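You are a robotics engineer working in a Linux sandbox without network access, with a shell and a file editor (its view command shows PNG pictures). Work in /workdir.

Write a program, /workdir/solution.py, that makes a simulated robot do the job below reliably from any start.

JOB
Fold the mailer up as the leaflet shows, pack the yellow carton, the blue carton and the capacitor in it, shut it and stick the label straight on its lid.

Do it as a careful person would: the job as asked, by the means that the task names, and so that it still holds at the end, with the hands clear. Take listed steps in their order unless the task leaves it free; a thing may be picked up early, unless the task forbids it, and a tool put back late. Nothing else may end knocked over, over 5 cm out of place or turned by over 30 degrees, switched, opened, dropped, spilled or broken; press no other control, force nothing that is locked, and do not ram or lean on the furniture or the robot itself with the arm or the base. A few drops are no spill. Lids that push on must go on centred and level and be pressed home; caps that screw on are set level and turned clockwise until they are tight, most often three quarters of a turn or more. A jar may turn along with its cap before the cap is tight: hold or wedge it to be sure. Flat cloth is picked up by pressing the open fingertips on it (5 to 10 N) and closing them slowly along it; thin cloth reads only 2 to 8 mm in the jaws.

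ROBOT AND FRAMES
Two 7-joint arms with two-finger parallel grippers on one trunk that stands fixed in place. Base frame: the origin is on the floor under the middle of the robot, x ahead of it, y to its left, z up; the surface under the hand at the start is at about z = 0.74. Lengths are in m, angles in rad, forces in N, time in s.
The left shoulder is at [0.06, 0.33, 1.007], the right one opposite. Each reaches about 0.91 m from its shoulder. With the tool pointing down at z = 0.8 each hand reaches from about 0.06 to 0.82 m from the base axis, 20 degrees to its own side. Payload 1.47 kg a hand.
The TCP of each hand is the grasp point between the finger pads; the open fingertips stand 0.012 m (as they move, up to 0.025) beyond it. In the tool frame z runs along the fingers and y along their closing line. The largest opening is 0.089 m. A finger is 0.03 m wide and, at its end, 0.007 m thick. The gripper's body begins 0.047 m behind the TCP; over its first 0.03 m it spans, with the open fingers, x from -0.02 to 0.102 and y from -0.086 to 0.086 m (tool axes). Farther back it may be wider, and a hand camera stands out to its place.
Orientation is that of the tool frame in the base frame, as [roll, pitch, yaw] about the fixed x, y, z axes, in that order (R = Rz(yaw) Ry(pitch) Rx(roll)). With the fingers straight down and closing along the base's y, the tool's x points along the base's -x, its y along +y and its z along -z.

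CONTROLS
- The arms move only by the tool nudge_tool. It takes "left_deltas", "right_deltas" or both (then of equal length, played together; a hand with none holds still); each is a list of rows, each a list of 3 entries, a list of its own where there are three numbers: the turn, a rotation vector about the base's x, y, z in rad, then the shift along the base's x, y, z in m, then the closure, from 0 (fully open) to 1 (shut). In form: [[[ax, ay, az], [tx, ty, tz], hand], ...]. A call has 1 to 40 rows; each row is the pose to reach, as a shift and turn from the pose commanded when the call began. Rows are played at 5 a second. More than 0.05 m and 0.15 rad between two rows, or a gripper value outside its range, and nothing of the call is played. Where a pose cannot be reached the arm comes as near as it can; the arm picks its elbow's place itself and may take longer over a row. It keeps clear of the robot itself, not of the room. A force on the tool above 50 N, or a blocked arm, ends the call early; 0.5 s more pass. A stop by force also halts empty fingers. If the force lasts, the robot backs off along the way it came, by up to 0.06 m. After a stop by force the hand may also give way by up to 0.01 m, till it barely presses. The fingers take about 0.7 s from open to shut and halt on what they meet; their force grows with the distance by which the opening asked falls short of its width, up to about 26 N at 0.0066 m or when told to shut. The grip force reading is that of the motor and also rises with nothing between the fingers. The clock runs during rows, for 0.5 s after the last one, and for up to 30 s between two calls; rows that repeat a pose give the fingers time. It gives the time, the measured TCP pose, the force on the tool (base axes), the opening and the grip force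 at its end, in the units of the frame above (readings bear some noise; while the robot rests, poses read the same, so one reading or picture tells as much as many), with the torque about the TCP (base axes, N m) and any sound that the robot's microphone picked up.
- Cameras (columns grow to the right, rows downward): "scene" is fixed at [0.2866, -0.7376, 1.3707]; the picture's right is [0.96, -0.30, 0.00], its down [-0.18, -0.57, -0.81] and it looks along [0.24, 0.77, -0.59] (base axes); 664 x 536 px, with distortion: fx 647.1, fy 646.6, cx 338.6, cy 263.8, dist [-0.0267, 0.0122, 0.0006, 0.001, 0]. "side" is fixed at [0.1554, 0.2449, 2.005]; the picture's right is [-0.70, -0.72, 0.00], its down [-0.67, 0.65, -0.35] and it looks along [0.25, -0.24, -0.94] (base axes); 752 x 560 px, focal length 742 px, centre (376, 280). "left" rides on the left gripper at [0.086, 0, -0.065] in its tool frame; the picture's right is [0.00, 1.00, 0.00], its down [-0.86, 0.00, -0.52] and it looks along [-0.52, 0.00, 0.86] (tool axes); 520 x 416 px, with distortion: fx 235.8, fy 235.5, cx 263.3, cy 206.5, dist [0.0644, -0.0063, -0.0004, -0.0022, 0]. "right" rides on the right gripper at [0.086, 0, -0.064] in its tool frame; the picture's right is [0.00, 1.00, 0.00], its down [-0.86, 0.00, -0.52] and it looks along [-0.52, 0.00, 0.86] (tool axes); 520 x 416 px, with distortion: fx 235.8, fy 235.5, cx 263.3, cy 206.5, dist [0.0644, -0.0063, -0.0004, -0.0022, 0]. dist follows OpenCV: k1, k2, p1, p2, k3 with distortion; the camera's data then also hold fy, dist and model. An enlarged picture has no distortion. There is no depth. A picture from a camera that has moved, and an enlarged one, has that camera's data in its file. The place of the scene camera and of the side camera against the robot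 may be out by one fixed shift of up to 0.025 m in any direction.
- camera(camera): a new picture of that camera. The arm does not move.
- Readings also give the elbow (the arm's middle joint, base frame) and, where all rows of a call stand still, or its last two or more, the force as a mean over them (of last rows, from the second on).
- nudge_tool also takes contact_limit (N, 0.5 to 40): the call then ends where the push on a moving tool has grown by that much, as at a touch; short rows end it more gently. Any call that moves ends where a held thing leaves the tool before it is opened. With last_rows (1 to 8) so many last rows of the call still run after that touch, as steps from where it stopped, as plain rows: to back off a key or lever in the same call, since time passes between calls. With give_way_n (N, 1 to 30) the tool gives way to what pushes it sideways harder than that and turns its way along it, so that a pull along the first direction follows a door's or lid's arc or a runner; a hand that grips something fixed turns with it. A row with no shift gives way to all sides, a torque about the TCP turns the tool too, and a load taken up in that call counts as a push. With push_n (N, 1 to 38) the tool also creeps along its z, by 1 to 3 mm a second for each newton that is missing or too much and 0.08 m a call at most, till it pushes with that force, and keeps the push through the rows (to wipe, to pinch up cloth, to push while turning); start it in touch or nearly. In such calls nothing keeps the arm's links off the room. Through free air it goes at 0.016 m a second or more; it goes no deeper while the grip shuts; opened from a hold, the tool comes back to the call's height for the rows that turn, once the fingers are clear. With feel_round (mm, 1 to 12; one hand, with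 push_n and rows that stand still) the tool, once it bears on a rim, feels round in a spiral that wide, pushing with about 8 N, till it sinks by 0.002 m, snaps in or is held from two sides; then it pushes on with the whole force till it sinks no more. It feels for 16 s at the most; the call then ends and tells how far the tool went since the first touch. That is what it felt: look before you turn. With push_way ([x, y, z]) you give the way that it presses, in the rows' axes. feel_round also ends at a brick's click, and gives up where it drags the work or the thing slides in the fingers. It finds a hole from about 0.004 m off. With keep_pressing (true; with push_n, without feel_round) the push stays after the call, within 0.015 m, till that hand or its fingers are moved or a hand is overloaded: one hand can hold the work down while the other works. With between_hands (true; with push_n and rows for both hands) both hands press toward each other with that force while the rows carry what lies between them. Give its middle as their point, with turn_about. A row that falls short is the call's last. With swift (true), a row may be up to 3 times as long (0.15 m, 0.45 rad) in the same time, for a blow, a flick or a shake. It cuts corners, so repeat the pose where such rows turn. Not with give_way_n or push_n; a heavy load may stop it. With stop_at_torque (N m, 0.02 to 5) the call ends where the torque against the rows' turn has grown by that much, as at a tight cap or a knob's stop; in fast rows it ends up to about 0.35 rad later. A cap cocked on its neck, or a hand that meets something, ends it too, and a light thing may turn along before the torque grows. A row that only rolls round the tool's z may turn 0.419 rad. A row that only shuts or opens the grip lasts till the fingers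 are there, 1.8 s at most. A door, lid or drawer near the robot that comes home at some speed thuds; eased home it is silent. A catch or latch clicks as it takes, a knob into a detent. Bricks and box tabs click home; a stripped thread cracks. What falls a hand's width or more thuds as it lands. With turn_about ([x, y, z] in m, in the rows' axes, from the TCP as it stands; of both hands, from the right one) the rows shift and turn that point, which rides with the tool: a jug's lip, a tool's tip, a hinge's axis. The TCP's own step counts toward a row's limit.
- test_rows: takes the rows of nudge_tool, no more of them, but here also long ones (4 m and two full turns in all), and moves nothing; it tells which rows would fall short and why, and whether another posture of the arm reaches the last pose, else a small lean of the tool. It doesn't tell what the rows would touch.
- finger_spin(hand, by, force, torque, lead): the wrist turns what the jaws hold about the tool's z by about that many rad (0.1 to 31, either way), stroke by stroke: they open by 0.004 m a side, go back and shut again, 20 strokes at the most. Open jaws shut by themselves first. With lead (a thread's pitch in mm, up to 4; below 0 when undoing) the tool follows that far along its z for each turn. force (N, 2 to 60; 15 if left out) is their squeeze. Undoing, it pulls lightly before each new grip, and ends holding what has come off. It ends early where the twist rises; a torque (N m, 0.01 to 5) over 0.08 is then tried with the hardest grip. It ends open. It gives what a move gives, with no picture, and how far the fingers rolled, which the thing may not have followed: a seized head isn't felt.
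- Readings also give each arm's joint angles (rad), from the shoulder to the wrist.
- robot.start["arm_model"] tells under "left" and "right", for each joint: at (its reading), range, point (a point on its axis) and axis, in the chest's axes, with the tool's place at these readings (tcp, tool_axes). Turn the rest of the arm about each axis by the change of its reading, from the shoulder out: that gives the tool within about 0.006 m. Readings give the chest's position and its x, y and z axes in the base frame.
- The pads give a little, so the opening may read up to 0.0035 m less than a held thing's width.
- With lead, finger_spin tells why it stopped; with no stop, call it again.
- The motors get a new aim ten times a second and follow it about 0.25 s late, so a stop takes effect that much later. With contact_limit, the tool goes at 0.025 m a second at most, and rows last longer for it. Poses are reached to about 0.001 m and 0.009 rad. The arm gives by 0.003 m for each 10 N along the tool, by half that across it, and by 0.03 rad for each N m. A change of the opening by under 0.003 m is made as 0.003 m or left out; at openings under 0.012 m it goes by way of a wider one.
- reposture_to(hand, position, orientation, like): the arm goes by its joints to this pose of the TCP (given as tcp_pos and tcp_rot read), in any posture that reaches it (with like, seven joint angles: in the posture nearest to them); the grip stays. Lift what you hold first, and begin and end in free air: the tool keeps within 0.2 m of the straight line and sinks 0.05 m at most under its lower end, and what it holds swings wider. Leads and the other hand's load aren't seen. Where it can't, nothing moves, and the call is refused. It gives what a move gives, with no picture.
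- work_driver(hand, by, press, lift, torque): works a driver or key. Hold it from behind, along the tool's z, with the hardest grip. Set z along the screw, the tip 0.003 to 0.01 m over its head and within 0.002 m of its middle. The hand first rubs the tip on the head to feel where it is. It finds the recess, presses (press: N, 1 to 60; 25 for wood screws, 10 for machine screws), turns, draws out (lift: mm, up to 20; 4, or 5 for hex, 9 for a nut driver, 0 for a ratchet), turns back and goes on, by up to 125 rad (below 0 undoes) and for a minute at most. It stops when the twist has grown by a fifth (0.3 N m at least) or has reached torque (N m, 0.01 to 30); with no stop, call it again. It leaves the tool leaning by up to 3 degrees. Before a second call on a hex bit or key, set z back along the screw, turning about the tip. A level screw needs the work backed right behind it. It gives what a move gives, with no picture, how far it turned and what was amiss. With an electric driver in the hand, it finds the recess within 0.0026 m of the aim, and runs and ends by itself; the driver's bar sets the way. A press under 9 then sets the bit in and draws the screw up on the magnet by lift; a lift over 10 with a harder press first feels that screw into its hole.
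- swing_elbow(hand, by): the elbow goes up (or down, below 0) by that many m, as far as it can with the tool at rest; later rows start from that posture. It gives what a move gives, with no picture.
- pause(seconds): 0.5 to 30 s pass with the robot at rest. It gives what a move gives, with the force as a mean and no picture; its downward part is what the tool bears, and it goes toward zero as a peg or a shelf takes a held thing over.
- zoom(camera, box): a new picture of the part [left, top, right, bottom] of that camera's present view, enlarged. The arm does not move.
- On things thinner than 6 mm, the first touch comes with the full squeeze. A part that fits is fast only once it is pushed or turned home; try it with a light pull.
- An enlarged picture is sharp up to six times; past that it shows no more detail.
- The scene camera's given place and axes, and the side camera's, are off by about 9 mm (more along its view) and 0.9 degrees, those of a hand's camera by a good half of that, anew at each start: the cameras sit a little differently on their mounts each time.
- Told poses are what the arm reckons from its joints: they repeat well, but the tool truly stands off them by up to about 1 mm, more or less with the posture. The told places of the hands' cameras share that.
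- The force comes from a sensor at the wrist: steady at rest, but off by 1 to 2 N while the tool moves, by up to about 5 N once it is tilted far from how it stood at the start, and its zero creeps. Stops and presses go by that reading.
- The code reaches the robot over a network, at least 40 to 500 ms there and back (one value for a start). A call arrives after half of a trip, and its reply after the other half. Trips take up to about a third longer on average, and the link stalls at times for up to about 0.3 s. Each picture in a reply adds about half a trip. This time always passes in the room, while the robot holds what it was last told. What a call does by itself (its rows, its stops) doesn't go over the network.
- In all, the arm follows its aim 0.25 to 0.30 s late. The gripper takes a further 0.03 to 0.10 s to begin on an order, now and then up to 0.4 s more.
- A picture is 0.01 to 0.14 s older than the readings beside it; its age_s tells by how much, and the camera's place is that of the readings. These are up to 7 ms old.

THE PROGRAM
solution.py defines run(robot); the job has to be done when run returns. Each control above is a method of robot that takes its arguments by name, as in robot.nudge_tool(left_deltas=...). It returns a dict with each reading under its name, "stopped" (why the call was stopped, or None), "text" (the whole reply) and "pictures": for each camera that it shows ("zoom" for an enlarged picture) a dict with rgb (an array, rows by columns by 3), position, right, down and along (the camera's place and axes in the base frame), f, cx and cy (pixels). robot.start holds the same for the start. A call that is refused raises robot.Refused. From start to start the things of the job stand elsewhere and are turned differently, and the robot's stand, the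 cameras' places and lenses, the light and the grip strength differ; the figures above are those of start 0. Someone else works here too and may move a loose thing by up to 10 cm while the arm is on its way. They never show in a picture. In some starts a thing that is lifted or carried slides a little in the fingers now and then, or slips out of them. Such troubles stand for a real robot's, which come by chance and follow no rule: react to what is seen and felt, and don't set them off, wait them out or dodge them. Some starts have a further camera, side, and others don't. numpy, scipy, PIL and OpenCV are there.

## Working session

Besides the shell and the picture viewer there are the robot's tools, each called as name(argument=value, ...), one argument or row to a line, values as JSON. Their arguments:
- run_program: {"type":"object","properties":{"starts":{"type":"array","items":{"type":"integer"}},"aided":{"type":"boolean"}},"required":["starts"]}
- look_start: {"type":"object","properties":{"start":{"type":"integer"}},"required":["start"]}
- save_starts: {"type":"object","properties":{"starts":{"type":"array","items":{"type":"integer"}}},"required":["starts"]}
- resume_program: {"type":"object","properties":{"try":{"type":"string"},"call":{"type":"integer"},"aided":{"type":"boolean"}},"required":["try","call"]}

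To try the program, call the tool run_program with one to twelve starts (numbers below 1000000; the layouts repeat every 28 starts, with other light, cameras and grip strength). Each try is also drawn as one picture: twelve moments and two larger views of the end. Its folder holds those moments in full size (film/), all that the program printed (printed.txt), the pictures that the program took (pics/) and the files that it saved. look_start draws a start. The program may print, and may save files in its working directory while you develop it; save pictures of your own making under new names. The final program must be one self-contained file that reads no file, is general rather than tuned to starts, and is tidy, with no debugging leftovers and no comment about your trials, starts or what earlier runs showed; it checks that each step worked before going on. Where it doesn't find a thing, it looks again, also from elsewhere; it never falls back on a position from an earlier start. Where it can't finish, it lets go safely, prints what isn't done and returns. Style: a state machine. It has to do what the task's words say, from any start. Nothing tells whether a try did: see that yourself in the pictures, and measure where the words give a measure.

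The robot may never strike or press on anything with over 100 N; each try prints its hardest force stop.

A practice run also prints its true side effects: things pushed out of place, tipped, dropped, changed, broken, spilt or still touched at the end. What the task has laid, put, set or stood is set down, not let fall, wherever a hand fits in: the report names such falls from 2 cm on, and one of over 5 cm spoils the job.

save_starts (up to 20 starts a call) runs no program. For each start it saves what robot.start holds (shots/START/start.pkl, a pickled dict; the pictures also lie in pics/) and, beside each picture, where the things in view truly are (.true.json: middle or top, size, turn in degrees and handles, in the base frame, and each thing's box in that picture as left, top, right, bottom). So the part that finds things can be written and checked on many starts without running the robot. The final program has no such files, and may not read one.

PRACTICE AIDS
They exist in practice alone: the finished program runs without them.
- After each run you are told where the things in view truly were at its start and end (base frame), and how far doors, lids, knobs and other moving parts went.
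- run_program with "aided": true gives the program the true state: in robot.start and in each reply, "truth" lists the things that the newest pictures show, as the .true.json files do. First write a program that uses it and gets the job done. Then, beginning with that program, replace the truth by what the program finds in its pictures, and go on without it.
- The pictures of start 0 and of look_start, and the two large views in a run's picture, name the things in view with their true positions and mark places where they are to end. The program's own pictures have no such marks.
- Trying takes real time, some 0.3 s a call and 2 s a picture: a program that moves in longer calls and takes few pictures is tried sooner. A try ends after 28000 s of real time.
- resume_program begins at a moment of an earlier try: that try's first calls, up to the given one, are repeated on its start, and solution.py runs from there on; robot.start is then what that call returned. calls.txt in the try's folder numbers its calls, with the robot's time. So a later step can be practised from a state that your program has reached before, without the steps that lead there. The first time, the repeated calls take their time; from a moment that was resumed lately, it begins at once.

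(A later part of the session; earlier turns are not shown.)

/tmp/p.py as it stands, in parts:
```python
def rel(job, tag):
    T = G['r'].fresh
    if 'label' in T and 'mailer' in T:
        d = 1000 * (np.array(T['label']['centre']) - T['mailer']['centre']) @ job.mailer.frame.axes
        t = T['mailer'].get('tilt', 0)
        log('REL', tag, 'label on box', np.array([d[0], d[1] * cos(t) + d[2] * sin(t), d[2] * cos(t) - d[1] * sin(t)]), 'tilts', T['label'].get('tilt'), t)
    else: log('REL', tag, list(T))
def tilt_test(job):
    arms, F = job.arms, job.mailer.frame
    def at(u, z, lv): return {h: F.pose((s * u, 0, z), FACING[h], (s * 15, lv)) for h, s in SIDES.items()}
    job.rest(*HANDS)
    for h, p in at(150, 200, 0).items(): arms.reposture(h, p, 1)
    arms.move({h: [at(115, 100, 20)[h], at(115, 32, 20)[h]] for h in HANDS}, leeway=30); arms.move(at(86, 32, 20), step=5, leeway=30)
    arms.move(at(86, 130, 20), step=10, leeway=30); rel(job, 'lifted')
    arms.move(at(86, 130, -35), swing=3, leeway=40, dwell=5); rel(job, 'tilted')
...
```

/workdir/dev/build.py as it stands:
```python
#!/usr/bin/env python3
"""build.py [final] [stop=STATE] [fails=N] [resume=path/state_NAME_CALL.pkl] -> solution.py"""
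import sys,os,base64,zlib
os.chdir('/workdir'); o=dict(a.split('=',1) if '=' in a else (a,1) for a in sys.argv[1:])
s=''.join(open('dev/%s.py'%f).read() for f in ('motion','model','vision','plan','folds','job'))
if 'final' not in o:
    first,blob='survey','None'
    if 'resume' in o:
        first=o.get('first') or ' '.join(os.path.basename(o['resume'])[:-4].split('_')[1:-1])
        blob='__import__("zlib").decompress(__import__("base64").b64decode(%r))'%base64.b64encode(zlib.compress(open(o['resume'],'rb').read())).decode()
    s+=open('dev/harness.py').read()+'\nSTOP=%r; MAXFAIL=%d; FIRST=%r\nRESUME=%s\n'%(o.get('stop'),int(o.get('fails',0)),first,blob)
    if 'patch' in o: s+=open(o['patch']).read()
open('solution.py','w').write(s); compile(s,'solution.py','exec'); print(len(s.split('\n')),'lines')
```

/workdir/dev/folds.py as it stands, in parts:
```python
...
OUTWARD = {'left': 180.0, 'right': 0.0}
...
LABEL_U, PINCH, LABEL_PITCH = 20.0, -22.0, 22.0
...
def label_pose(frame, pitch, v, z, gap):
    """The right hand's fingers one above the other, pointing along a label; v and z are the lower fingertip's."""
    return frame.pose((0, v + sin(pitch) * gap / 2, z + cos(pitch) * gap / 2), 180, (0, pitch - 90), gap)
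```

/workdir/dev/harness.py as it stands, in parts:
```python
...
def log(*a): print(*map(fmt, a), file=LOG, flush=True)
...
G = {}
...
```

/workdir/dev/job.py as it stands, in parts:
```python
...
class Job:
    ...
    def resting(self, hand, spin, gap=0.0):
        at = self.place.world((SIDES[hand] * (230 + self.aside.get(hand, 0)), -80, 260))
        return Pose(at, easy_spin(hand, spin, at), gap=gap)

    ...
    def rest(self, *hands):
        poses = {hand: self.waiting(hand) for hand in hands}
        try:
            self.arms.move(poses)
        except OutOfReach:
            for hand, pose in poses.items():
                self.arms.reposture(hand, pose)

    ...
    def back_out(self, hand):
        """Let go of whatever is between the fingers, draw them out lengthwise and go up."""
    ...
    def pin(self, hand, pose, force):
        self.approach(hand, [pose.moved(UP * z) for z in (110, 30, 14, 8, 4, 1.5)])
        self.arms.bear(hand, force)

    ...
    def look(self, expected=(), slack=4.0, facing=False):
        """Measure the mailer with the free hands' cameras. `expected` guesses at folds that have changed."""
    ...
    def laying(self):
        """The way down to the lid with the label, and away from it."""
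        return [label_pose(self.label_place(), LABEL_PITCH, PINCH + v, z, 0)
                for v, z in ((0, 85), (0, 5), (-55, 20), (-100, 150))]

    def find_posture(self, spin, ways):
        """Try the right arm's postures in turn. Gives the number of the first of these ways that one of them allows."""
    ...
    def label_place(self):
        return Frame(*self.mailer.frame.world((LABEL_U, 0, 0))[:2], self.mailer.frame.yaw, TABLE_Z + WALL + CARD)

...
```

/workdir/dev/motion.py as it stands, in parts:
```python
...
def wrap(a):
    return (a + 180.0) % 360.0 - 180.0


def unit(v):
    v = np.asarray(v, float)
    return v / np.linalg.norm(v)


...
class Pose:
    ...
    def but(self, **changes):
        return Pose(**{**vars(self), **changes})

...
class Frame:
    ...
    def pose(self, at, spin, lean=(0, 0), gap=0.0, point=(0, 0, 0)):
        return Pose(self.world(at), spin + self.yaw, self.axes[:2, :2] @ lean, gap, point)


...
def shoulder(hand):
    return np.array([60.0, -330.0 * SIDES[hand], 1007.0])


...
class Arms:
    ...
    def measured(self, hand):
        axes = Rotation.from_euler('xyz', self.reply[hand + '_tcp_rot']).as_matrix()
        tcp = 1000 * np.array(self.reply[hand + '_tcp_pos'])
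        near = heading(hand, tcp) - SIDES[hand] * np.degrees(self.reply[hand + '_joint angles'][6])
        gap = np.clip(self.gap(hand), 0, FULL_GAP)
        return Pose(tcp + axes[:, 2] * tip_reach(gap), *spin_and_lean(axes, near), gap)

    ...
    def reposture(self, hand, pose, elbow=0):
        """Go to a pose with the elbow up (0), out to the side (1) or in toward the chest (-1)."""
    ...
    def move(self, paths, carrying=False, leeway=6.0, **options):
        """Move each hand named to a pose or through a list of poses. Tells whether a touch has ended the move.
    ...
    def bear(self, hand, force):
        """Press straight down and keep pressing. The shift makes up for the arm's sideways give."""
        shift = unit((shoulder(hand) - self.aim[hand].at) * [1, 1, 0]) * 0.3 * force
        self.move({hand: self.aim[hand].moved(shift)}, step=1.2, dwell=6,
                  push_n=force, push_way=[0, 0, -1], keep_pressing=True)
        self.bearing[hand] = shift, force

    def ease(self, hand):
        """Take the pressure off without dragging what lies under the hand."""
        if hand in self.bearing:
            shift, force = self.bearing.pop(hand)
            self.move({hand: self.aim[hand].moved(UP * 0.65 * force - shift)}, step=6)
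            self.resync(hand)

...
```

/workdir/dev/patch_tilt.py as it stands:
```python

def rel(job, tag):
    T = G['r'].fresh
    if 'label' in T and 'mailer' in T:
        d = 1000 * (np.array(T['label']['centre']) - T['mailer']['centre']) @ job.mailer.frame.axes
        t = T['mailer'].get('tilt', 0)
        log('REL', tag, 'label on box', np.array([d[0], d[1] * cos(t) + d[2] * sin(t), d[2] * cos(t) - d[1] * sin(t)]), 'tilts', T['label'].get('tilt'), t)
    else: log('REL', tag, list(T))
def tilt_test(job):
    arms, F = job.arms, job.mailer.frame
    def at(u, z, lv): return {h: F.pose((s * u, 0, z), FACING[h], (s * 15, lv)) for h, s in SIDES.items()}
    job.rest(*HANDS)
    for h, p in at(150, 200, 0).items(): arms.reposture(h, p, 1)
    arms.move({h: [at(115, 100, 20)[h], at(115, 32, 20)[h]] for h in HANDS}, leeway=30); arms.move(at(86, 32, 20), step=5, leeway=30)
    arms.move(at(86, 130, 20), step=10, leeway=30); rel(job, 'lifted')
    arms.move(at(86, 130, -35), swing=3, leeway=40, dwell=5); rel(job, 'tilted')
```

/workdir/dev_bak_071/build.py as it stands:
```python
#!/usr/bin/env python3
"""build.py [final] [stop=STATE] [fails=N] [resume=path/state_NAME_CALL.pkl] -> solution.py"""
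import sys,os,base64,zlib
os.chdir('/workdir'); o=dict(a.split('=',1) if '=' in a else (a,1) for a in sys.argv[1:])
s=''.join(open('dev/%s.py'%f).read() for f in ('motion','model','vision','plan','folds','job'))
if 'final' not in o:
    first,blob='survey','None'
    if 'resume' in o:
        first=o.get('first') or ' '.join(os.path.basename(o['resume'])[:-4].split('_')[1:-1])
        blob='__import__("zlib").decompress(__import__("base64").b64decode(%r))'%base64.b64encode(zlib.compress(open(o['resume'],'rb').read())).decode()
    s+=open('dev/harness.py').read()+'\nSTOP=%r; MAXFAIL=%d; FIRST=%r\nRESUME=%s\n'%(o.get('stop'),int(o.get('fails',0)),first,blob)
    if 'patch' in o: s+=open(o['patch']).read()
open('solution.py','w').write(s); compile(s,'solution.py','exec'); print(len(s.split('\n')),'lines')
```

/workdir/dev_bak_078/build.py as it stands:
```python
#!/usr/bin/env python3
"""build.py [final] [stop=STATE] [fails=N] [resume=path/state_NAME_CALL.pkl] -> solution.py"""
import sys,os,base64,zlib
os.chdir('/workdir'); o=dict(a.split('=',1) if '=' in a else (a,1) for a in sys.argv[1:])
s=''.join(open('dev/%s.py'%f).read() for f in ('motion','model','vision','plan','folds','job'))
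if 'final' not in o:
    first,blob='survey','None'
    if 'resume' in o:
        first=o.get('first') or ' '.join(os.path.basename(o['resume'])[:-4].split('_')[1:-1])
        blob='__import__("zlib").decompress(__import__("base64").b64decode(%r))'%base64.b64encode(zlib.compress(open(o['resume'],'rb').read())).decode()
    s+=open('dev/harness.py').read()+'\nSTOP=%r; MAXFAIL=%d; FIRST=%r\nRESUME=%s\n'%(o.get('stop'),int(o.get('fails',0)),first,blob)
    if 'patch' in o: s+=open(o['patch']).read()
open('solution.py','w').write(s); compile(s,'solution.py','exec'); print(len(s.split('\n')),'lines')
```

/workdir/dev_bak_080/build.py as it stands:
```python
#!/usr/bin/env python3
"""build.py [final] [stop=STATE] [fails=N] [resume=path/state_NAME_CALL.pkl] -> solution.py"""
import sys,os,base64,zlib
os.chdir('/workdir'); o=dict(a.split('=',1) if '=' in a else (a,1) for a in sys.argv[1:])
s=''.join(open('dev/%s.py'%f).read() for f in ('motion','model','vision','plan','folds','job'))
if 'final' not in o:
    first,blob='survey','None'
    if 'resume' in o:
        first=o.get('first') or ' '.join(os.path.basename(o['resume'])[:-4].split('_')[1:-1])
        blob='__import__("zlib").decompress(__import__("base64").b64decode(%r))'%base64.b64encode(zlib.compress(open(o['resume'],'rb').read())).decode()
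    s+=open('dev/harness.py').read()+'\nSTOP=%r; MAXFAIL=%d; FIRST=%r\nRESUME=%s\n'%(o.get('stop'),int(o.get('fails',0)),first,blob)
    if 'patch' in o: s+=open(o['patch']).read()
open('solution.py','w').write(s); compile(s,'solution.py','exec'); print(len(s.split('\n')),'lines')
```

resume_program(
  try="runs/088_start179",
  call=475,
  aided=true,
)

```text
start 179: the program ran to its end; ended at 1200 s after 26 calls; force stops 0; side effects: sp box right side is still touched; sp box left side is still touched; picture: runs/095_start179/film.png
truly, at the start (base frame, m): mailer middle [0.597, 0.13, 0.741], turned 152.0 degrees; yellow carton middle [0.561, 0.48, 0.749], turned 149.0 degrees; mailer inside top [0.595, 0.127, 0.743], turned 152.0 degrees; blue carton middle [0.691, 0.353, 0.748], turned 123.0 degrees; capacitor middle [0.52, 0.334, 0.749], turned 99.0 degrees; label middle [0.509, -0.194, 0.816], turned -112.0 degrees; mailer right lid wing middle [0.437, 0.034, 0.741], turned to 0.0 degrees (shut 90.0, open 0.0); mailer tuck flap middle [0.486, -0.078, 0.741], turned to -0.0 degrees (shut 90.0, open 0.0); mailer right front ear middle [0.542, 0.25, 0.741], turned to -0.0 degrees (shut 90.0, open 0.0); mailer lid middle [0.521, -0.011, 0.741], turned to -0.0 degrees (shut 90.0, open 0.0); mailer right back ear middle [0.467, 0.109, 0.741], turned to 0.0 degrees (shut 90.0, open 0.0); mailer right inner wall middle [0.438, 0.215, 0.741], turned to -0.0 degrees (shut 90.0, open 0.0); mailer right wall top middle [0.466, 0.2, 0.741], turned to -0.0 degrees (shut 90.0, open 0.0); mailer back wall middle [0.559, 0.058, 0.741], turned to -0.0 degrees (shut 90.0, open 0.0); folded blue t-shirt middle [0.67, 0.733, 0.769], turned -89.0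 degrees; folded blue t-shirt middle [0.666, 0.723, 0.749], turned -91.0 degrees
truly, at the end (base frame, m): mailer middle [0.553, 0.226, 0.85], turned -86.0 degrees; yellow carton middle [0.531, 0.273, 0.843], turned 2.0 degrees; mailer inside top [0.555, 0.226, 0.854], turned -86.0 degrees; blue carton middle [0.533, 0.177, 0.833], turned 2.0 degrees; capacitor middle [0.531, 0.226, 0.838], turned 2.0 degrees; label middle [0.507, 0.201, 0.883], turned -86.0 degrees; mailer right wall top middle [0.513, 0.14, 0.883], turned to 91.9 degrees (shut 90.0, open 0.0); mailer left wall top middle [0.5, 0.303, 0.887], turned to 91.3 degrees (shut 90.0, open 0.0); mailer right outer wall middle [0.536, 0.139, 0.865], turned to 90.5 degrees (shut 90.0, open 0.0); mailer left outer wall middle [0.523, 0.309, 0.87], turned to 90.5 degrees (shut 90.0, open 0.0); mailer right inner wall middle [0.535, 0.146, 0.866], turned to 87.4 degrees (shut 90.0, open 0.0); mailer left inner wall middle [0.523, 0.302, 0.87], turned to 88.0 degrees (shut 90.0, open 0.0); mailer right lid wing middle [0.531, 0.151, 0.87], turned to 94.6 degrees (shut 90.0, open 0.0); mailer left lid wing middle [0.52, 0.296, 0.874], turned to 93.9 degrees (shut 90.0, open 0.0); mailer right back ear middle [0.554, 0.143, 0.887], turned to 91.2 degrees (shut 90.0, open 0.0); mailer left back ear middle [0.542, 0.307, 0.892], turned to 91.2 degrees (shut 90.0, open 0.0)
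truly, parts that move: mailer right lid wing turns from 90 (shut) to 0 (open) degrees: 0 at the start, 0 to 161.7 on the way, 94.6 at the end; mailer tuck flap turns from 90 (shut) to 0 (open) degrees: -0 at the start, -0.7 to 129.9 on the way, 88.1 at the end; mailer right front ear turns from 90 (shut) to 0 (open) degrees: -0 at the start, -6.7 to 150.7 on the way, 89.4 at the end; mailer lid turns from 90 (shut) to 0 (open) degrees: -0 at the start, -5 to 91.5 on the way, 91.5 at the end; mailer right back ear turns from 90 (shut) to 0 (open) degrees: 0 at the start, -24.4 to 149 on the way, 91.2 at the end; mailer right inner wall turns from 90 (shut) to 0 (open) degrees: -0 at the start, -0 to 108.3 on the way, 87.4 at the end; mailer right wall top turns from 90 (shut) to 0 (open) degrees: -0 at the start, -0.9 to 99.4 on the way, 91.9 at the end; mailer back wall turns from 90 (shut) to 0 (open) degrees: -0 at the start, -0.1 to 146.8 on the way, 91.1 at the end
```

```bash
cd /workdir; sed 's/ J\[[^]]*\]//g' runs/095_start179/log.txt | cut -c1-260 | tail -36
```

```text
start {'front': 89.2, 'tuck': 88.3, 'lid': 91.3, 'right top': 92.0, 'right front ear': 89.4, 'right wing': 94.6, 'right inner': 87.3, 'right outer': 89.5, 'back': 91.2, 'right back ear': 89.5} {'name': 'label', 'centre': [0.526, 0.206, 0.803], 'size': [0.05, 0
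  . 6 t1146 pin l [19.8,20.7,64.5] [1.3,-0.2,1.6] g0.0 | lid=91 tuck=88 F=89 B=91 Rtop=92 Rw=95 Rfe=89 Rin=87 Rbe=90 Rout=90 
  . 7 t1148 bear l [19.4,18.8,61.6] [0.9,-1.8,6.2] g0.0 | 
REL pinned label on box [20,-0.4,62] tilts 13 0
  . 8 t1150 body l [19.6,18.7,61.5] [1,-2.8,6.9] g0.0 r [19.9,-22.6,75.3] [-0.8,2.8,1] g10.1 | 
REL opened label on box [20.9,-1.5,62] tilts 11 0
  . 9 t1153 body l [19.7,18.8,61.5] [0.7,-3.6,8.4] g0.0 r [20.2,-50.6,76.3] [-0.9,2,1.5] g10.1 | 
REL withdrawn label on box [20.9,-1.5,59] tilts 3 0
  . 10 t1154 body l [19.7,18.7,61.6] [1,-2.5,6.7] g0.0 r [20.2,-55.9,85.9] [-0.7,2,1.4] g0.0 | 
  . 11 t1156 body l [19.8,18.8,61.5] [0.8,-3.1,7.9] g0.0 r [19.5,-22.3,68.6] [-0.6,2,1.5] g0.0 | 
  . 12 t1159 bear l [19.8,18.9,61.5] [0.8,-2.9,7.8] g0.0 r [20.2,-23,67.6] [-1.2,1.8,5.5] g0.0 | 
  . 13 t1160 ease l [19.9,19.6,63.6] [1.5,-0.7,0.7] g0.0 r [20.2,-23,67.6] [-1.3,1.8,5.4] g0.0 | 
  . 14 t1161 back_out l [19.3,19.9,108.3] [1.4,-0.3,1.3] g0.0 r [20.2,-23,67.6] [-1.4,2.1,5.1] g0.0 | 
  . 15 t1163 rise l [20.1,20.1,240.1] [1.4,-0.3,1.4] g0.0 r [20.2,-23,67.6] [-1.2,1.9,5.6] g0.0 | 
  . 16 t1166 rest l [-230,-79.4,260.3] [1.3,-0.3,1.5] g0.0 r [20.2,-23,67.6] [-0.5,1.2,6.4] g0.0 | 
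  . 17 t1167 ease r [19.8,-22.5,67.6] [-1.2,2.1,1.8] g0.0 | 
  . 18 t1170 body r [20.2,-121.8,212.1] [-0.8,2.1,1.2] g0.0 | Ltop=91 Lfe=89 
REL left alone label on box [20.9,-1.5,59] tilts 3 0
  . repo 19 r 0 [44,25,38,110,-94,74,36] [39,7,0,99,0,74,124] 2.7s
  . 20 t1174 rest l [-229.9,-78.5,260.3] [1.4,-0.3,1.6] g0.0 r [229.8,-79.8,259.8] [1.1,0.7,-0.2] g0.0 | Lout=90 Lw=94 Lin=88 
  . repo 21 l 1 [52,-35,-56,123,-29,80,102] [83,-37,-83,118,-24,68,-165] 6.3s
  . repo 22 r 1 [39,7,0,99,0,74,125] [43,24,-9,89,19,61,-157] 6.4s
  . 23 t1189 tilt_test l [-114.8,-0,31.7] [1.2,-0.2,1.3] g0.0 r [114.8,-0.8,31.1] [0.9,0.3,1.1] g0.0 | Lbe=90 
  . 24 t1191 tilt_test l [-97.7,1.4,32] [-16.9,-0.7,3.8] g0.0 r [97.6,4,31.6] [20.6,-1.5,6.3] g0.0 | M [0.3,3,1] 
  . 25 t1194 tilt_test l [-97.2,0.3,128.5] [-16,-0.4,0.8] g0.0 r [98.3,4.9,125] [18.4,0.8,-0.4] g0.0 | M [0.3,3,1] 
REL lifted label on box [22,0.5,58] tilts 3 1
  . 26 t1200 tilt_test l [-95.9,1.6,129.6] [-14.5,-0.6,1.2] g0.0 r [100.5,3.9,124.7] [15.9,1.6,-0.3] g0.0 | M [2,27.9,-0] 
REL tilted label on box [21.7,-1.3,57.9] tilts 56 54
== end call 26
```

```bash
cd /workdir
ls runs/094_start137/*.pkl; tail -12 runs/094_start137/calls.txt
cat dev/patch_tilt.py > /tmp/p.py; cat >> /tmp/p.py <<'E'
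_sm = Job.smooth_label
def smooth_label(self):
    for k in range(4):
        _sm(self); self.look({'lid': 90}); rel(self, 'dabbed')
    tilt_test(self)
Job.smooth_label = smooth_label
Job.inspect = lambda self: None
E
python3 dev/build.py fails=0 resume=runs/094_start137/state_smooth_419.pkl patch=/tmp/p.py
```

```text
runs/094_start137/d0389_item.pkl
runs/094_start137/d0404_laid.pkl
runs/094_start137/state_inspect_426.pkl
runs/094_start137/state_peel_387.pkl
runs/094_start137/state_smooth_419.pkl
runs/094_start137/state_stick_399.pkl
415 945.0 s nudge_tool
416 947.5 s nudge_tool
417 948.6 s nudge_tool
418 951.4 s nudge_tool
419 956.7 s reposture_to
420 957.8 s nudge_tool
421 963.1 s reposture_to
422 968.8 s reposture_to
423 970.8 s nudge_tool
424 972.9 s nudge_tool
425 975.7 s nudge_tool
426 981.2 s nudge_tool
2261 lines
```

resume_program(
  try="runs/094_start137",
  call=419,
  aided=true,
)

```text
start 137: the program ran to its end; ended at 1111 s after 57 calls; force stops 0; side effects: sp box right side is still touched; sp box left side is still touched; picture: runs/096_start137/film.png
truly, at the start (base frame, m): mailer middle [0.575, -0.057, 0.741], turned -101.0 degrees; yellow carton middle [0.683, 0.193, 0.749], turned 100.0 degrees; mailer inside top [0.579, -0.057, 0.743], turned -101.0 degrees; blue carton middle [0.614, 0.221, 0.748], turned 53.0 degrees; capacitor middle [0.5, 0.212, 0.749], turned -177.0 degrees; label middle [0.582, -0.395, 0.816], turned -102.0 degrees; mailer left front ear middle [0.516, 0.061, 0.741], turned to -0.0 degrees (shut 90.0, open 0.0); mailer right front ear middle [0.477, -0.145, 0.741], turned to -0.0 degrees (shut 90.0, open 0.0); mailer left inner wall middle [0.609, 0.12, 0.741], turned to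 -0.0 degrees (shut 90.0, open 0.0); mailer left wall top middle [0.603, 0.089, 0.741], turned to -0.0 degrees (shut 90.0, open 0.0); mailer left outer wall middle [0.596, 0.057, 0.741], turned to -0.0 degrees (shut 90.0, open 0.0); mailer right inner wall middle [0.541, -0.234, 0.741], turned to -0.0 degrees (shut 90.0, open 0.0); mailer right wall top middle [0.547, -0.202, 0.741], turned to -0.0 degrees (shut 90.0, open 0.0); mailer front wall middle [0.496, -0.042, 0.741], turned to 0.0 degrees (shut 90.0, open 0.0); mailer right outer wall middle [0.553, -0.17, 0.741], turned to -0.0 degrees (shut 90.0, open 0.0); mailer left back ear middle [0.673, 0.032, 0.741], turned to 0.0 degrees (shut 90.0, open 0.0)
truly, at the end (base frame, m): mailer middle [0.564, -0.003, 0.85], turned -92.0 degrees; mailer inside top [0.565, -0.003, 0.854], turned -92.0 degrees; blue carton middle [0.538, -0.049, 0.834], turned -2.0 degrees; label middle [0.515, -0.022, 0.884], turned -92.0 degrees; mailer left wall top middle [0.519, 0.081, 0.884], turned to 90.1 degrees (shut 90.0, open 0.0); mailer right wall top middle [0.512, -0.083, 0.884], turned to 86.4 degrees (shut 90.0, open 0.0); mailer right outer wall middle [0.536, -0.088, 0.867], turned to 90.5 degrees (shut 90.0, open 0.0); mailer left outer wall middle [0.543, 0.083, 0.867], turned to 90.5 degrees (shut 90.0, open 0.0); mailer right inner wall middle [0.536, -0.08, 0.868], turned to 92.8 degrees (shut 90.0, open 0.0); mailer left inner wall middle [0.542, 0.076, 0.868], turned to 89.2 degrees (shut 90.0, open 0.0); mailer right lid wing middle [0.533, -0.075, 0.871], turned to 94.2 degrees (shut 90.0, open 0.0); mailer left lid wing middle [0.538, 0.071, 0.872], turned to 94.6 degrees (shut 90.0, open 0.0); mailer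 right front ear middle [0.52, -0.083, 0.843], turned to 91.2 degrees (shut 90.0, open 0.0); mailer left front ear middle [0.527, 0.08, 0.843], turned to 91.2 degrees (shut 90.0, open 0.0); mailer lid middle [0.518, -0.001, 0.883], turned to 91.4 degrees (shut 90.0, open 0.0); mailer back wall middle [0.569, -0.003, 0.909], turned to 91.1 degrees (shut 90.0, open 0.0)
truly, parts that move: mailer left front ear turns from 90 (shut) to 0 (open) degrees: -0 at the start, -0 to 91.2 on the way, 91.2 at the end; mailer right front ear turns from 90 (shut) to 0 (open) degrees: -0 at the start, -0 to 91.2 on the way, 91.2 at the end; mailer left inner wall turns from 90 (shut) to 0 (open) degrees: -0 at the start, -0 to 89.2 on the way, 89.2 at the end; mailer left wall top turns from 90 (shut) to 0 (open) degrees: -0 at the start, -0 to 90.3 on the way, 90.1 at the end; mailer left outer wall turns from 90 (shut) to 0 (open) degrees: -0 at the start, -0 to 90.5 on the way, 90.5 at the end; mailer right inner wall turns from 90 (shut) to 0 (open) degrees: -0 at the start, -0 to 92.8 on the way, 92.8 at the end; mailer right wall top turns from 90 (shut) to 0 (open) degrees: -0 at the start, -0 to 86.5 on the way, 86.4 at the end; mailer front wall turns from 90 (shut) to 0 (open) degrees: 0 at the start, 0 to 89.3 on the way, 89.3 at the end
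The mailer is folded, packed, shut and labelled.
```

```bash
cd /workdir; sed 's/ J\[[^]]*\]//g' runs/096_start137/log.txt | cut -c1-200 | grep -a 'REL\|laid\|smooth_label'
cat dev/patch_tilt.py > /tmp/p.py; cat >> /tmp/p.py <<'E'
Job.smooth_label = lambda self: tilt_test(self)
Job.inspect = lambda self: None
E
python3 dev/build.py fails=0 resume=runs/094_start137/state_smooth_419.pkl patch=/tmp/p.py
```

```text
  laid 423 sup 1.00 [-0.4,-0.7,0.4,33.2] true [0,-1.4,0.7]
  . 425 t970 smooth_label l [9.5,26.2,168] [0.1,0,-0.2] g0.0 | Rfe=89 LAB [20,-1.4,60] yaw1 tilt 3 
  . 427 t984 smooth_label l [29.6,-27.8,68.5] [0.4,0.3,-0.2] g0.0 | LAB [20.9,0.6,60] yaw1 tilt 3 
REL dabbed label on box [20,-0.1,59] tilts 3 0
  laid 435 sup 1.00 [-0.1,-0.3,0.2,33.9] true [-0.5,-1.3,0.5]
  . 437 t1001 smooth_label l [9.9,26.2,167.9] [0.2,0.2,-0.3] g0.0 | LAB [19.5,-1.3,60] yaw1 tilt 3 
  . 439 t1015 smooth_label l [30,-27.5,68.7] [0.2,0.1,0] g0.0 | LAB [21.4,0.8,60] yaw1 tilt 3 
REL dabbed label on box [21,-0.1,59] tilts 3 0
  laid 447 sup 1.00 [-0.5,-0.5,0.3,33.5] true [-0.2,-1.1,0.5]
  . 449 t1032 smooth_label l [9.2,25.8,168.3] [0.4,0,0] g0.0 | LAB [19.8,-1.1,60] yaw0 tilt 3 
  . 451 t1046 smooth_label l [29.6,-27.4,68.4] [0.2,0,-0.2] g0.0 | M [1.7,1.2,-0.5] LAB [21.7,1,60] yaw0 tilt 3 
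REL dabbed label on box [20,-0.1,59] tilts 3 0
  laid 459 sup 1.00 [-0.5,-0.3,0.2,33.9] true [-0.2,-1.2,0.5]
  . 461 t1064 smooth_label l [9.6,26.7,167.7] [-0,0.1,-0.1] g0.0 | LAB [19.8,-1.2,60] yaw0 tilt 3 
  . 463 t1078 smooth_label l [30,-28.1,68.3] [0.4,0.1,-0.3] g0.0 | LAB [21.7,0.9,60] yaw0 tilt 3 
REL dabbed label on box [21,-0.1,59] tilts 3 0
REL lifted label on box [21,-0.1,58] tilts 3 0
REL tilted label on box [21,-0.8,59] tilts 57 54
2256 lines
```

resume_program(
  try="runs/094_start137",
  call=419,
  aided=true,
)

```text
start 137: the program ran to its end; ended at 981 s after 7 calls; force stops 0; side effects: sp box right side is still touched; sp box left side is still touched; picture: runs/097_start137/film.png
truly, at the start (base frame, m): mailer middle [0.575, -0.057, 0.741], turned -101.0 degrees; yellow carton middle [0.683, 0.193, 0.749], turned 100.0 degrees; mailer inside top [0.579, -0.057, 0.743], turned -101.0 degrees; blue carton middle [0.614, 0.221, 0.748], turned 53.0 degrees; capacitor middle [0.5, 0.212, 0.749], turned -177.0 degrees; label middle [0.582, -0.395, 0.816], turned -102.0 degrees; mailer left front ear middle [0.516, 0.061, 0.741], turned to -0.0 degrees (shut 90.0, open 0.0); mailer right front ear middle [0.477, -0.145, 0.741], turned to -0.0 degrees (shut 90.0, open 0.0); mailer left inner wall middle [0.609, 0.12, 0.741], turned to -0.0 degrees (shut 90.0, open 0.0); mailer left wall top middle [0.603, 0.089, 0.741], turned to -0.0 degrees (shut 90.0, open 0.0); mailer left outer wall middle [0.596, 0.057, 0.741], turned to -0.0 degrees (shut 90.0, open 0.0); mailer right inner wall middle [0.541, -0.234, 0.741], turned to -0.0 degrees (shut 90.0, open 0.0); mailer right wall top middle [0.547, -0.202,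 0.741], turned to -0.0 degrees (shut 90.0, open 0.0); mailer front wall middle [0.496, -0.042, 0.741], turned to 0.0 degrees (shut 90.0, open 0.0); mailer right outer wall middle [0.553, -0.17, 0.741], turned to -0.0 degrees (shut 90.0, open 0.0); mailer left back ear middle [0.673, 0.032, 0.741], turned to 0.0 degrees (shut 90.0, open 0.0)
truly, at the end (base frame, m): mailer middle [0.555, 0.004, 0.849], turned -92.0 degrees; mailer inside top [0.557, 0.004, 0.853], turned -92.0 degrees; blue carton middle [0.53, -0.043, 0.833], turned -2.0 degrees; label middle [0.507, -0.014, 0.883], turned -92.0 degrees; mailer right wall top middle [0.504, -0.075, 0.883], turned to 86.4 degrees (shut 90.0, open 0.0); mailer left wall top middle [0.511, 0.088, 0.883], turned to 90.2 degrees (shut 90.0, open 0.0); mailer right outer wall middle [0.528, -0.08, 0.866], turned to 90.5 degrees (shut 90.0, open 0.0); mailer left outer wall middle [0.535, 0.091, 0.866], turned to 90.5 degrees (shut 90.0, open 0.0); mailer right inner wall middle [0.528, -0.073, 0.867], turned to 92.8 degrees (shut 90.0, open 0.0); mailer left inner wall middle [0.534, 0.084, 0.867], turned to 89.1 degrees (shut 90.0, open 0.0); mailer right lid wing middle [0.525, -0.067, 0.87], turned to 94.2 degrees (shut 90.0, open 0.0); mailer left lid wing middle [0.53, 0.078, 0.871], turned to 94.7 degrees (shut 90.0, open 0.0); mailer right front ear middle [0.512, -0.076, 0.842], turned to 91.2 degrees (shut 90.0, open 0.0); mailer lid middle [0.51, 0.006, 0.882], turned to 91.4 degrees (shut 90.0, open 0.0); mailer back wall middle [0.561, 0.004, 0.907], turned to 91.1 degrees (shut 90.0, open 0.0); mailer tuck flap middle [0.504, 0.006, 0.826], turned to 88.1 degrees (shut 90.0, open 0.0)
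truly, parts that move: mailer left front ear turns from 90 (shut) to 0 (open) degrees: -0 at the start, -0 to 91.2 on the way, 91.2 at the end; mailer right front ear turns from 90 (shut) to 0 (open) degrees: -0 at the start, -0 to 91.2 on the way, 91.2 at the end; mailer left inner wall turns from 90 (shut) to 0 (open) degrees: -0 at the start, -0 to 89.1 on the way, 89.1 at the end; mailer left wall top turns from 90 (shut) to 0 (open) degrees: -0 at the start, -0 to 90.3 on the way, 90.2 at the end; mailer left outer wall turns from 90 (shut) to 0 (open) degrees: -0 at the start, -0 to 90.5 on the way, 90.5 at the end; mailer right inner wall turns from 90 (shut) to 0 (open) degrees: -0 at the start, -0 to 92.8 on the way, 92.8 at the end; mailer right wall top turns from 90 (shut) to 0 (open) degrees: -0 at the start, -0 to 86.5 on the way, 86.4 at the end; mailer front wall turns from 90 (shut) to 0 (open) degrees: 0 at the start, 0 to 89.3 on the way, 89.3 at the end
The mailer is folded, packed, shut and labelled.
```

```bash
cd /workdir; sed 's/ J\[[^]]*\]//g' runs/097_start137/log.txt | cut -c1-200 | grep -a 'REL\|laid\|smooth_label'
```

```text
REL lifted label on box [20,-0.1,58] tilts 3 0
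REL tilted label on box [20.2,-0.2,58.1] tilts 57 54
```

```bash
cd /workdir
cat >> dev/patch_truth.py <<'E'
def layer(self):
    arms = self.arms; aim = self.label_place()
    def lay(v, z, gap=0):
        p = label_pose(aim, LABEL_PITCH, PINCH + v, z, gap); s = arms.aim['right'].spin
        return p.but(spin=s + wrap(p.spin - s))
    return lay
def near(self, p, hand='left'):
    s = self.arms.aim[hand].spin
    return p.but(spin=s + wrap(p.spin - s))
E
cat dev/patch_truth.py > /tmp/p.py; cat >> /tmp/p.py <<'E'
def body(self):
    arms = self.arms; aim = self.label_place(); lay = layer(self)
    self.pin('left', self.label_place().pose((0, 20, 1), OUTWARD['left']), 7); rel(self, 'pinned')
    arms.move({'right': lay(-2, 8.5, 10)}, dwell=3); rel(self, 'opened')
    arms.move({'right': lay(-30, 9.5, 10)}, step=3); rel(self, 'withdrawn')
    arms.move({'right': [lay(-34, 24, 10), lay(-100, 150)]}, step=20, leeway=40)
    self.back_out('left'); rel(self, 'left alone')
    arms.reposture('right', self.resting('right', aim.yaw + OUTWARD['right']))
    tilt_test(self)
E
python3 dev/build.py patch=/tmp/p.py; cat > dev/r.sh <<'E'
#!/bin/bash
cd /workdir; d=$(ls -d runs/* | tail -1); echo $d; sed 's/ J\[[^]]*\]//g' $d/log.txt | cut -c1-${W:-190} | grep -a "${1:-REL\|rror\|Trace\|\*\|!!\|heard}"
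E
chmod +x dev/r.sh
```

```text
2287 lines
```

resume_program(
  try="runs/088_start179",
  call=475,
  aided=true,
)

```text
start 179: the program ran to its end; ended at 1191 s after 22 calls; force stops 0; side effects: sp box right side is still touched; sp box left side is still touched; picture: runs/098_start179/film.png
truly, at the start (base frame, m): mailer middle [0.597, 0.13, 0.741], turned 152.0 degrees; yellow carton middle [0.561, 0.48, 0.749], turned 149.0 degrees; mailer inside top [0.595, 0.127, 0.743], turned 152.0 degrees; blue carton middle [0.691, 0.353, 0.748], turned 123.0 degrees; capacitor middle [0.52, 0.334, 0.749], turned 99.0 degrees; label middle [0.509, -0.194, 0.816], turned -112.0 degrees; mailer right lid wing middle [0.437, 0.034, 0.741], turned to 0.0 degrees (shut 90.0, open 0.0); mailer tuck flap middle [0.486, -0.078, 0.741], turned to -0.0 degrees (shut 90.0, open 0.0); mailer right front ear middle [0.542, 0.25, 0.741], turned to -0.0 degrees (shut 90.0, open 0.0); mailer lid middle [0.521, -0.011, 0.741], turned to -0.0 degrees (shut 90.0, open 0.0); mailer right back ear middle [0.467, 0.109, 0.741], turned to 0.0 degrees (shut 90.0, open 0.0); mailer right inner wall middle [0.438, 0.215, 0.741], turned to -0.0 degrees (shut 90.0, open 0.0); mailer right wall top middle [0.466, 0.2, 0.741], turned to -0.0 degrees (shut 90.0, open 0.0); mailer back wall middle [0.559, 0.058, 0.741], turned to -0.0 degrees (shut 90.0, open 0.0); folded blue t-shirt middle [0.67, 0.733, 0.769], turned -89.0 degrees; folded blue t-shirt middle [0.666, 0.723, 0.749], turned -91.0 degrees
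truly, at the end (base frame, m): mailer inside top [0.554, 0.226, 0.853], turned -86.0 degrees; blue carton middle [0.532, 0.178, 0.832], turned 1.0 degrees; label middle [0.507, 0.201, 0.883], turned -86.0 degrees; mailer left wall top middle [0.499, 0.303, 0.887], turned to 91.3 degrees (shut 90.0, open 0.0); mailer right wall top middle [0.512, 0.14, 0.881], turned to 91.8 degrees (shut 90.0, open 0.0); mailer right outer wall middle [0.535, 0.139, 0.864], turned to 90.5 degrees (shut 90.0, open 0.0); mailer left outer wall middle [0.523, 0.309, 0.87], turned to 90.5 degrees (shut 90.0, open 0.0); mailer right inner wall middle [0.535, 0.146, 0.864], turned to 87.4 degrees (shut 90.0, open 0.0); mailer left inner wall middle [0.523, 0.302, 0.87], turned to 88.0 degrees (shut 90.0, open 0.0); mailer right lid wing middle [0.531, 0.151, 0.868], turned to 94.6 degrees (shut 90.0, open 0.0); mailer left lid wing middle [0.52, 0.296, 0.874], turned to 93.9 degrees (shut 90.0, open 0.0); mailer right front ear middle [0.519, 0.142, 0.839], turned to 91.2 degrees (shut 90.0, open 0.0); mailer lid middle [0.507, 0.222, 0.883], turned to 91.4 degrees (shut 90.0, open 0.0); mailer back wall middle [0.559, 0.225, 0.908], turned to 91.1 degrees (shut 90.0, open 0.0); mailer tuck flap middle [0.501, 0.224, 0.827], turned to 88.2 degrees (shut 90.0, open 0.0); mailer front wall middle [0.499, 0.223, 0.825], turned to 89.3 degrees (shut 90.0, open 0.0)
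truly, parts that move: mailer right lid wing turns from 90 (shut) to 0 (open) degrees: 0 at the start, 0 to 94.6 on the way, 94.6 at the end; mailer tuck flap turns from 90 (shut) to 0 (open) degrees: -0 at the start, -0 to 88.4 on the way, 88.2 at the end; mailer right front ear turns from 90 (shut) to 0 (open) degrees: -0 at the start, -0 to 91.2 on the way, 91.2 at the end; mailer lid turns from 90 (shut) to 0 (open) degrees: -0 at the start, -0 to 91.5 on the way, 91.4 at the end; mailer right back ear turns from 90 (shut) to 0 (open) degrees: 0 at the start, 0 to 0 on the way, 0 at the end; mailer right inner wall turns from 90 (shut) to 0 (open) degrees: -0 at the start, -0 to 87.4 on the way, 87.4 at the end; mailer right wall top turns from 90 (shut) to 0 (open) degrees: -0 at the start, -0 to 92 on the way, 91.8 at the end; mailer back wall turns from 90 (shut) to 0 (open) degrees: -0 at the start, -0 to 91.2 on the way, 91.1 at the end
```

```bash
cd /workdir && dev/r.sh; cat dev/patch_truth.py > /tmp/p.py; cat >> /tmp/p.py <<'E'
def body(self):
    arms = self.arms; aim = self.label_place(); lay = layer(self)
    self.rest('left')
    p = label_pose(aim, LABEL_PITCH, PINCH - 100, 150, 0)
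    self.find_posture(aim.yaw + 180, [self.laying()[::-1], self.laying()[:2]])
    arms.move({'right': [lay(0, 85), lay(0, 24)]})
    self.pin('left', self.label_place().pose((0, 20, 1), OUTWARD['left']), 7); rel(self, 'pinned')
    arms.move({'right': [lay(0, 24), lay(0, 12), lay(0, 7)]}, step=12)
    arms.bear('right', 6)
    self.back_out('left')
    arms.ease('right')
    arms.move({'right': [lay(0, 24), lay(-100, 150)]}, step=20, leeway=40); rel(self, 'left alone')
    arms.reposture('right', self.resting('right', aim.yaw + OUTWARD['right']))
    tilt_test(self)
E
python3 dev/build.py patch=/tmp/p.py
```

```text
runs/098_start179
REL pinned label on box [21,-0.5,62] tilts 13 0
REL opened label on box [21,-0.5,61] tilts 10 0
REL withdrawn label on box [20.9,-1.5,59] tilts 3 0
REL left alone label on box [20.9,-1.5,59] tilts 3 0
REL lifted label on box [22,0.5,58] tilts 3 1
REL tilted label on box [22.7,-0.5,58.6] tilts 56 54
2292 lines
```

resume_program(
  try="runs/088_start179",
  call=495,
  aided=true,
)

```text
start 179: the program ran to its end; ended at 1247 s after 29 calls; force stops 0; side effects: sp box right side is still touched; sp box left side is still touched; picture: runs/099_start179/film.png
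truly, at the start (base frame, m): mailer middle [0.597, 0.13, 0.741], turned 152.0 degrees; yellow carton middle [0.561, 0.48, 0.749], turned 149.0 degrees; mailer inside top [0.595, 0.127, 0.743], turned 152.0 degrees; blue carton middle [0.691, 0.353, 0.748], turned 123.0 degrees; capacitor middle [0.52, 0.334, 0.749], turned 99.0 degrees; label middle [0.509, -0.194, 0.816], turned -112.0 degrees; mailer right lid wing middle [0.437, 0.034, 0.741], turned to 0.0 degrees (shut 90.0, open 0.0); mailer tuck flap middle [0.486, -0.078, 0.741], turned to -0.0 degrees (shut 90.0, open 0.0); mailer right front ear middle [0.542, 0.25, 0.741], turned to -0.0 degrees (shut 90.0, open 0.0); mailer lid middle [0.521, -0.011, 0.741], turned to -0.0 degrees (shut 90.0, open 0.0); mailer right back ear middle [0.467, 0.109, 0.741], turned to 0.0 degrees (shut 90.0, open 0.0); mailer right inner wall middle [0.438, 0.215, 0.741], turned to -0.0 degrees (shut 90.0, open 0.0); mailer right wall top middle [0.466, 0.2, 0.741], turned to -0.0 degrees (shut 90.0, open 0.0); mailer back wall middle [0.559, 0.058, 0.741], turned to -0.0 degrees (shut 90.0, open 0.0); folded blue t-shirt middle [0.67, 0.733, 0.769], turned -89.0 degrees; folded blue t-shirt middle [0.666, 0.723, 0.749], turned -91.0 degrees
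truly, at the end (base frame, m): mailer middle [0.554, 0.227, 0.85], turned -85.0 degrees; mailer inside top [0.555, 0.227, 0.854], turned -85.0 degrees; blue carton middle [0.533, 0.179, 0.833], turned 3.0 degrees; label middle [0.499, 0.201, 0.87], turned -85.0 degrees; mailer right wall top middle [0.513, 0.14, 0.883], turned to 91.8 degrees (shut 90.0, open 0.0); mailer left wall top middle [0.499, 0.303, 0.887], turned to 91.2 degrees (shut 90.0, open 0.0); mailer right outer wall middle [0.537, 0.139, 0.865], turned to 90.5 degrees (shut 90.0, open 0.0); mailer left outer wall middle [0.523, 0.309, 0.87], turned to 90.5 degrees (shut 90.0, open 0.0); mailer right inner wall middle [0.536, 0.146, 0.866], turned to 87.5 degrees (shut 90.0, open 0.0); mailer left inner wall middle [0.523, 0.302, 0.87], turned to 88.0 degrees (shut 90.0, open 0.0); mailer right lid wing middle [0.532, 0.151, 0.87], turned to 94.6 degrees (shut 90.0, open 0.0); mailer left lid wing middle [0.52, 0.297, 0.874], turned to 93.9 degrees (shut 90.0, open 0.0); mailer right front ear middle [0.52, 0.142, 0.841], turned to 91.2 degrees (shut 90.0, open 0.0); mailer lid middle [0.508, 0.222, 0.884], turned to 91.4 degrees (shut 90.0, open 0.0); mailer back wall middle [0.56, 0.226, 0.909], turned to 91.1 degrees (shut 90.0, open 0.0); mailer tuck flap middle [0.502, 0.223, 0.827], turned to 88.2 degrees (shut 90.0, open 0.0)
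truly, parts that move: mailer right lid wing turns from 90 (shut) to 0 (open) degrees: 0 at the start, 0 to 94.6 on the way, 94.6 at the end; mailer tuck flap turns from 90 (shut) to 0 (open) degrees: -0 at the start, -0 to 88.2 on the way, 88.2 at the end; mailer right front ear turns from 90 (shut) to 0 (open) degrees: -0 at the start, -0 to 91.2 on the way, 91.2 at the end; mailer lid turns from 90 (shut) to 0 (open) degrees: -0 at the start, -0 to 91.5 on the way, 91.4 at the end; mailer right back ear turns from 90 (shut) to 0 (open) degrees: 0 at the start, 0 to 0 on the way, 0 at the end; mailer right inner wall turns from 90 (shut) to 0 (open) degrees: -0 at the start, -0 to 87.5 on the way, 87.5 at the end; mailer right wall top turns from 90 (shut) to 0 (open) degrees: -0 at the start, -0 to 92 on the way, 91.8 at the end; mailer back wall turns from 90 (shut) to 0 (open) degrees: -0 at the start, -0 to 91.2 on the way, 91.1 at the end
```

```bash
cd /workdir && dev/r.sh .
```

```text
runs/099_start179
start {'lid': 91.5, 'right top': 92.0, 'left top': 91.3, 'back': 91.2, 'right wing': 94.6, 'left wing': 93.9, 'right inner': 87.3, 'tuck': 88.1, 'front': 89.3, 'right outer': 89.5, 'left inn
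  . 5 t1183 rest l [-229.4,-80,260.2] [1.5,-0.6,1.5] g0.0 | Ltop=91 Rtop=92 Lout=90 Lw=94 Lin=88 Rout=90 Rw=95 Rin=87 lid=92 F=89 tuck=88 B=91 
  . repo 6 r 0 [39,6,-1,101,0,74,125] [37,7,2,99,-0,74,-55] 4.4s
  . 8 t1191 body r [20.7,-22,85] [-0.8,2,1] g0.0 | 
  . 9 t1192 rest l [-229.6,-79.8,259.8] [1.6,-0.3,1.3] g0.0 | 
  . repo 10 l 0 [111,25,-137,125,17,75,59] [-23,-18,4,125,1,72,75] 3.9s
  . 12 t1200 pin l [19.8,19.3,65] [1.5,-0.6,1.5] g0.0 | 
  . 13 t1203 bear l [19,18.2,61.4] [0.3,-2.4,6.2] g0.0 | 
REL pinned label on box [21,-0.5,59] tilts 3 0
  . 14 t1204 body l [19.1,18.2,61.4] [0.4,-2.7,7.1] g0.0 r [20.6,-21.9,68.7] [-0.9,2.1,1.6] g0.0 | 
  . 15 t1207 bear l [19.1,18.3,61.4] [0.3,-2.4,6.9] g0.0 r [21,-22.6,68.1] [-1.2,2.2,5.9] g0.0 | 
  . 16 t1208 ease l [19.6,20,63] [1.1,-0.2,1.4] g0.0 r [21,-22.6,68] [-1.2,1.8,6.2] g0.0 | 
  . 17 t1209 back_out l [19.4,19.4,108.4] [1.1,-0.5,1.2] g0.0 r [21,-22.6,68] [-1.2,2,6.1] g0.0 | 
  . 18 t1211 rise l [19.3,19.4,240.1] [1.5,-0.1,1.5] g0.0 r [21,-22.6,68] [-1.1,1.9,6.1] g0.0 | 
  . 19 t1213 rest l [-229.6,-80.9,259.9] [1.3,-0.7,1.6] g0.0 r [21,-22.6,68.1] [-1.1,2.2,5.9] g0.0 | 
  . 20 t1214 ease r [20.2,-22.7,68.3] [-1,1.9,1.3] g0.0 | 
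  . 21 t1218 body r [20.6,-121.3,212.7] [-1,1.9,1.2] g0.0 | 
REL left alone label on box [21.1,0.5,59] tilts 3 0
  . repo 22 r 0 [126,36,-62,112,-58,38,28] [44,7,-6,99,1,74,124] 2.8s
  . 23 t1222 rest l [-229.6,-80.8,259.8] [1.1,-0.6,1.6] g0.0 r [230.7,-80,259.7] [0.5,1.3,0] g0.0 | 
  . repo 24 l 1 [-19,-17,1,125,0,72,75] [83,-37,-83,118,-24,67,-165] 5.6s
  . repo 25 r 1 [44,7,-6,99,1,74,124] [43,24,-9,89,19,61,-157] 6.4s
  . 26 t1236 tilt_test l [-115,0.4,31.8] [1.5,-0.5,1.1] g0.0 r [115.5,-0,31.3] [0.9,1,1] g0.0 | 
  . 27 t1238 tilt_test l [-97.6,1.7,32.1] [-16.3,-1.9,3.7] g0.0 r [97.7,4.2,31.7] [19,-1.4,5.1] g0.0 | M [0.2,3,-0] 
  . 28 t1241 tilt_test l [-97.6,1.5,128.8] [-16.7,-0.6,0.8] g0.0 r [97.9,4.6,126.7] [18.6,0.8,-0.2] g0.0 | M [0.3,3,1] 
REL lifted label on box [21.1,1.5,58] tilts 3 1
  . 29 t1247 tilt_test l [-95.8,1.4,129.1] [-14.7,-0.6,0.7] g0.0 r [100.3,5,125.4] [15.8,2,-0.3] g0.0 | M [1.5,29,1] 
REL tilted label on box [22.1,-17.1,57.6] tilts 57 54
== end call 29
```

```bash
cd /workdir
cat dev/patch_truth.py > /tmp/p.py; cat >> /tmp/p.py <<'E'
def body(self):
    arms = self.arms; aim = self.label_place(); lay = layer(self)
    arms.aim['right'] = arms.measured('right'); arms.bearing['left'] = unit((shoulder('left') - arms.aim['left'].at) * [1, 1, 0]) * 2.1, 7
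    z = G['r']._r.start; log({k: z[k] for k in z if 'force' in k or 'torque' in k}, z['text'][-300:].replace('\n', ' '))
    G['r'].zoom(camera='left', box=[160, 200, 360, 360]); G['r'].zoom(camera='right', box=[160, 200, 360, 360]); rel(self, 'start')
    arms.move({'right': [lay(-34, 24, 10), lay(-100, 150)]}, step=20, leeway=40)
    self.back_out('left'); rel(self, 'left alone')
    arms.reposture('right', self.resting('right', aim.yaw + OUTWARD['right']))
    tilt_test(self)
E
python3 dev/build.py patch=/tmp/p.py
```

```text
2287 lines
```

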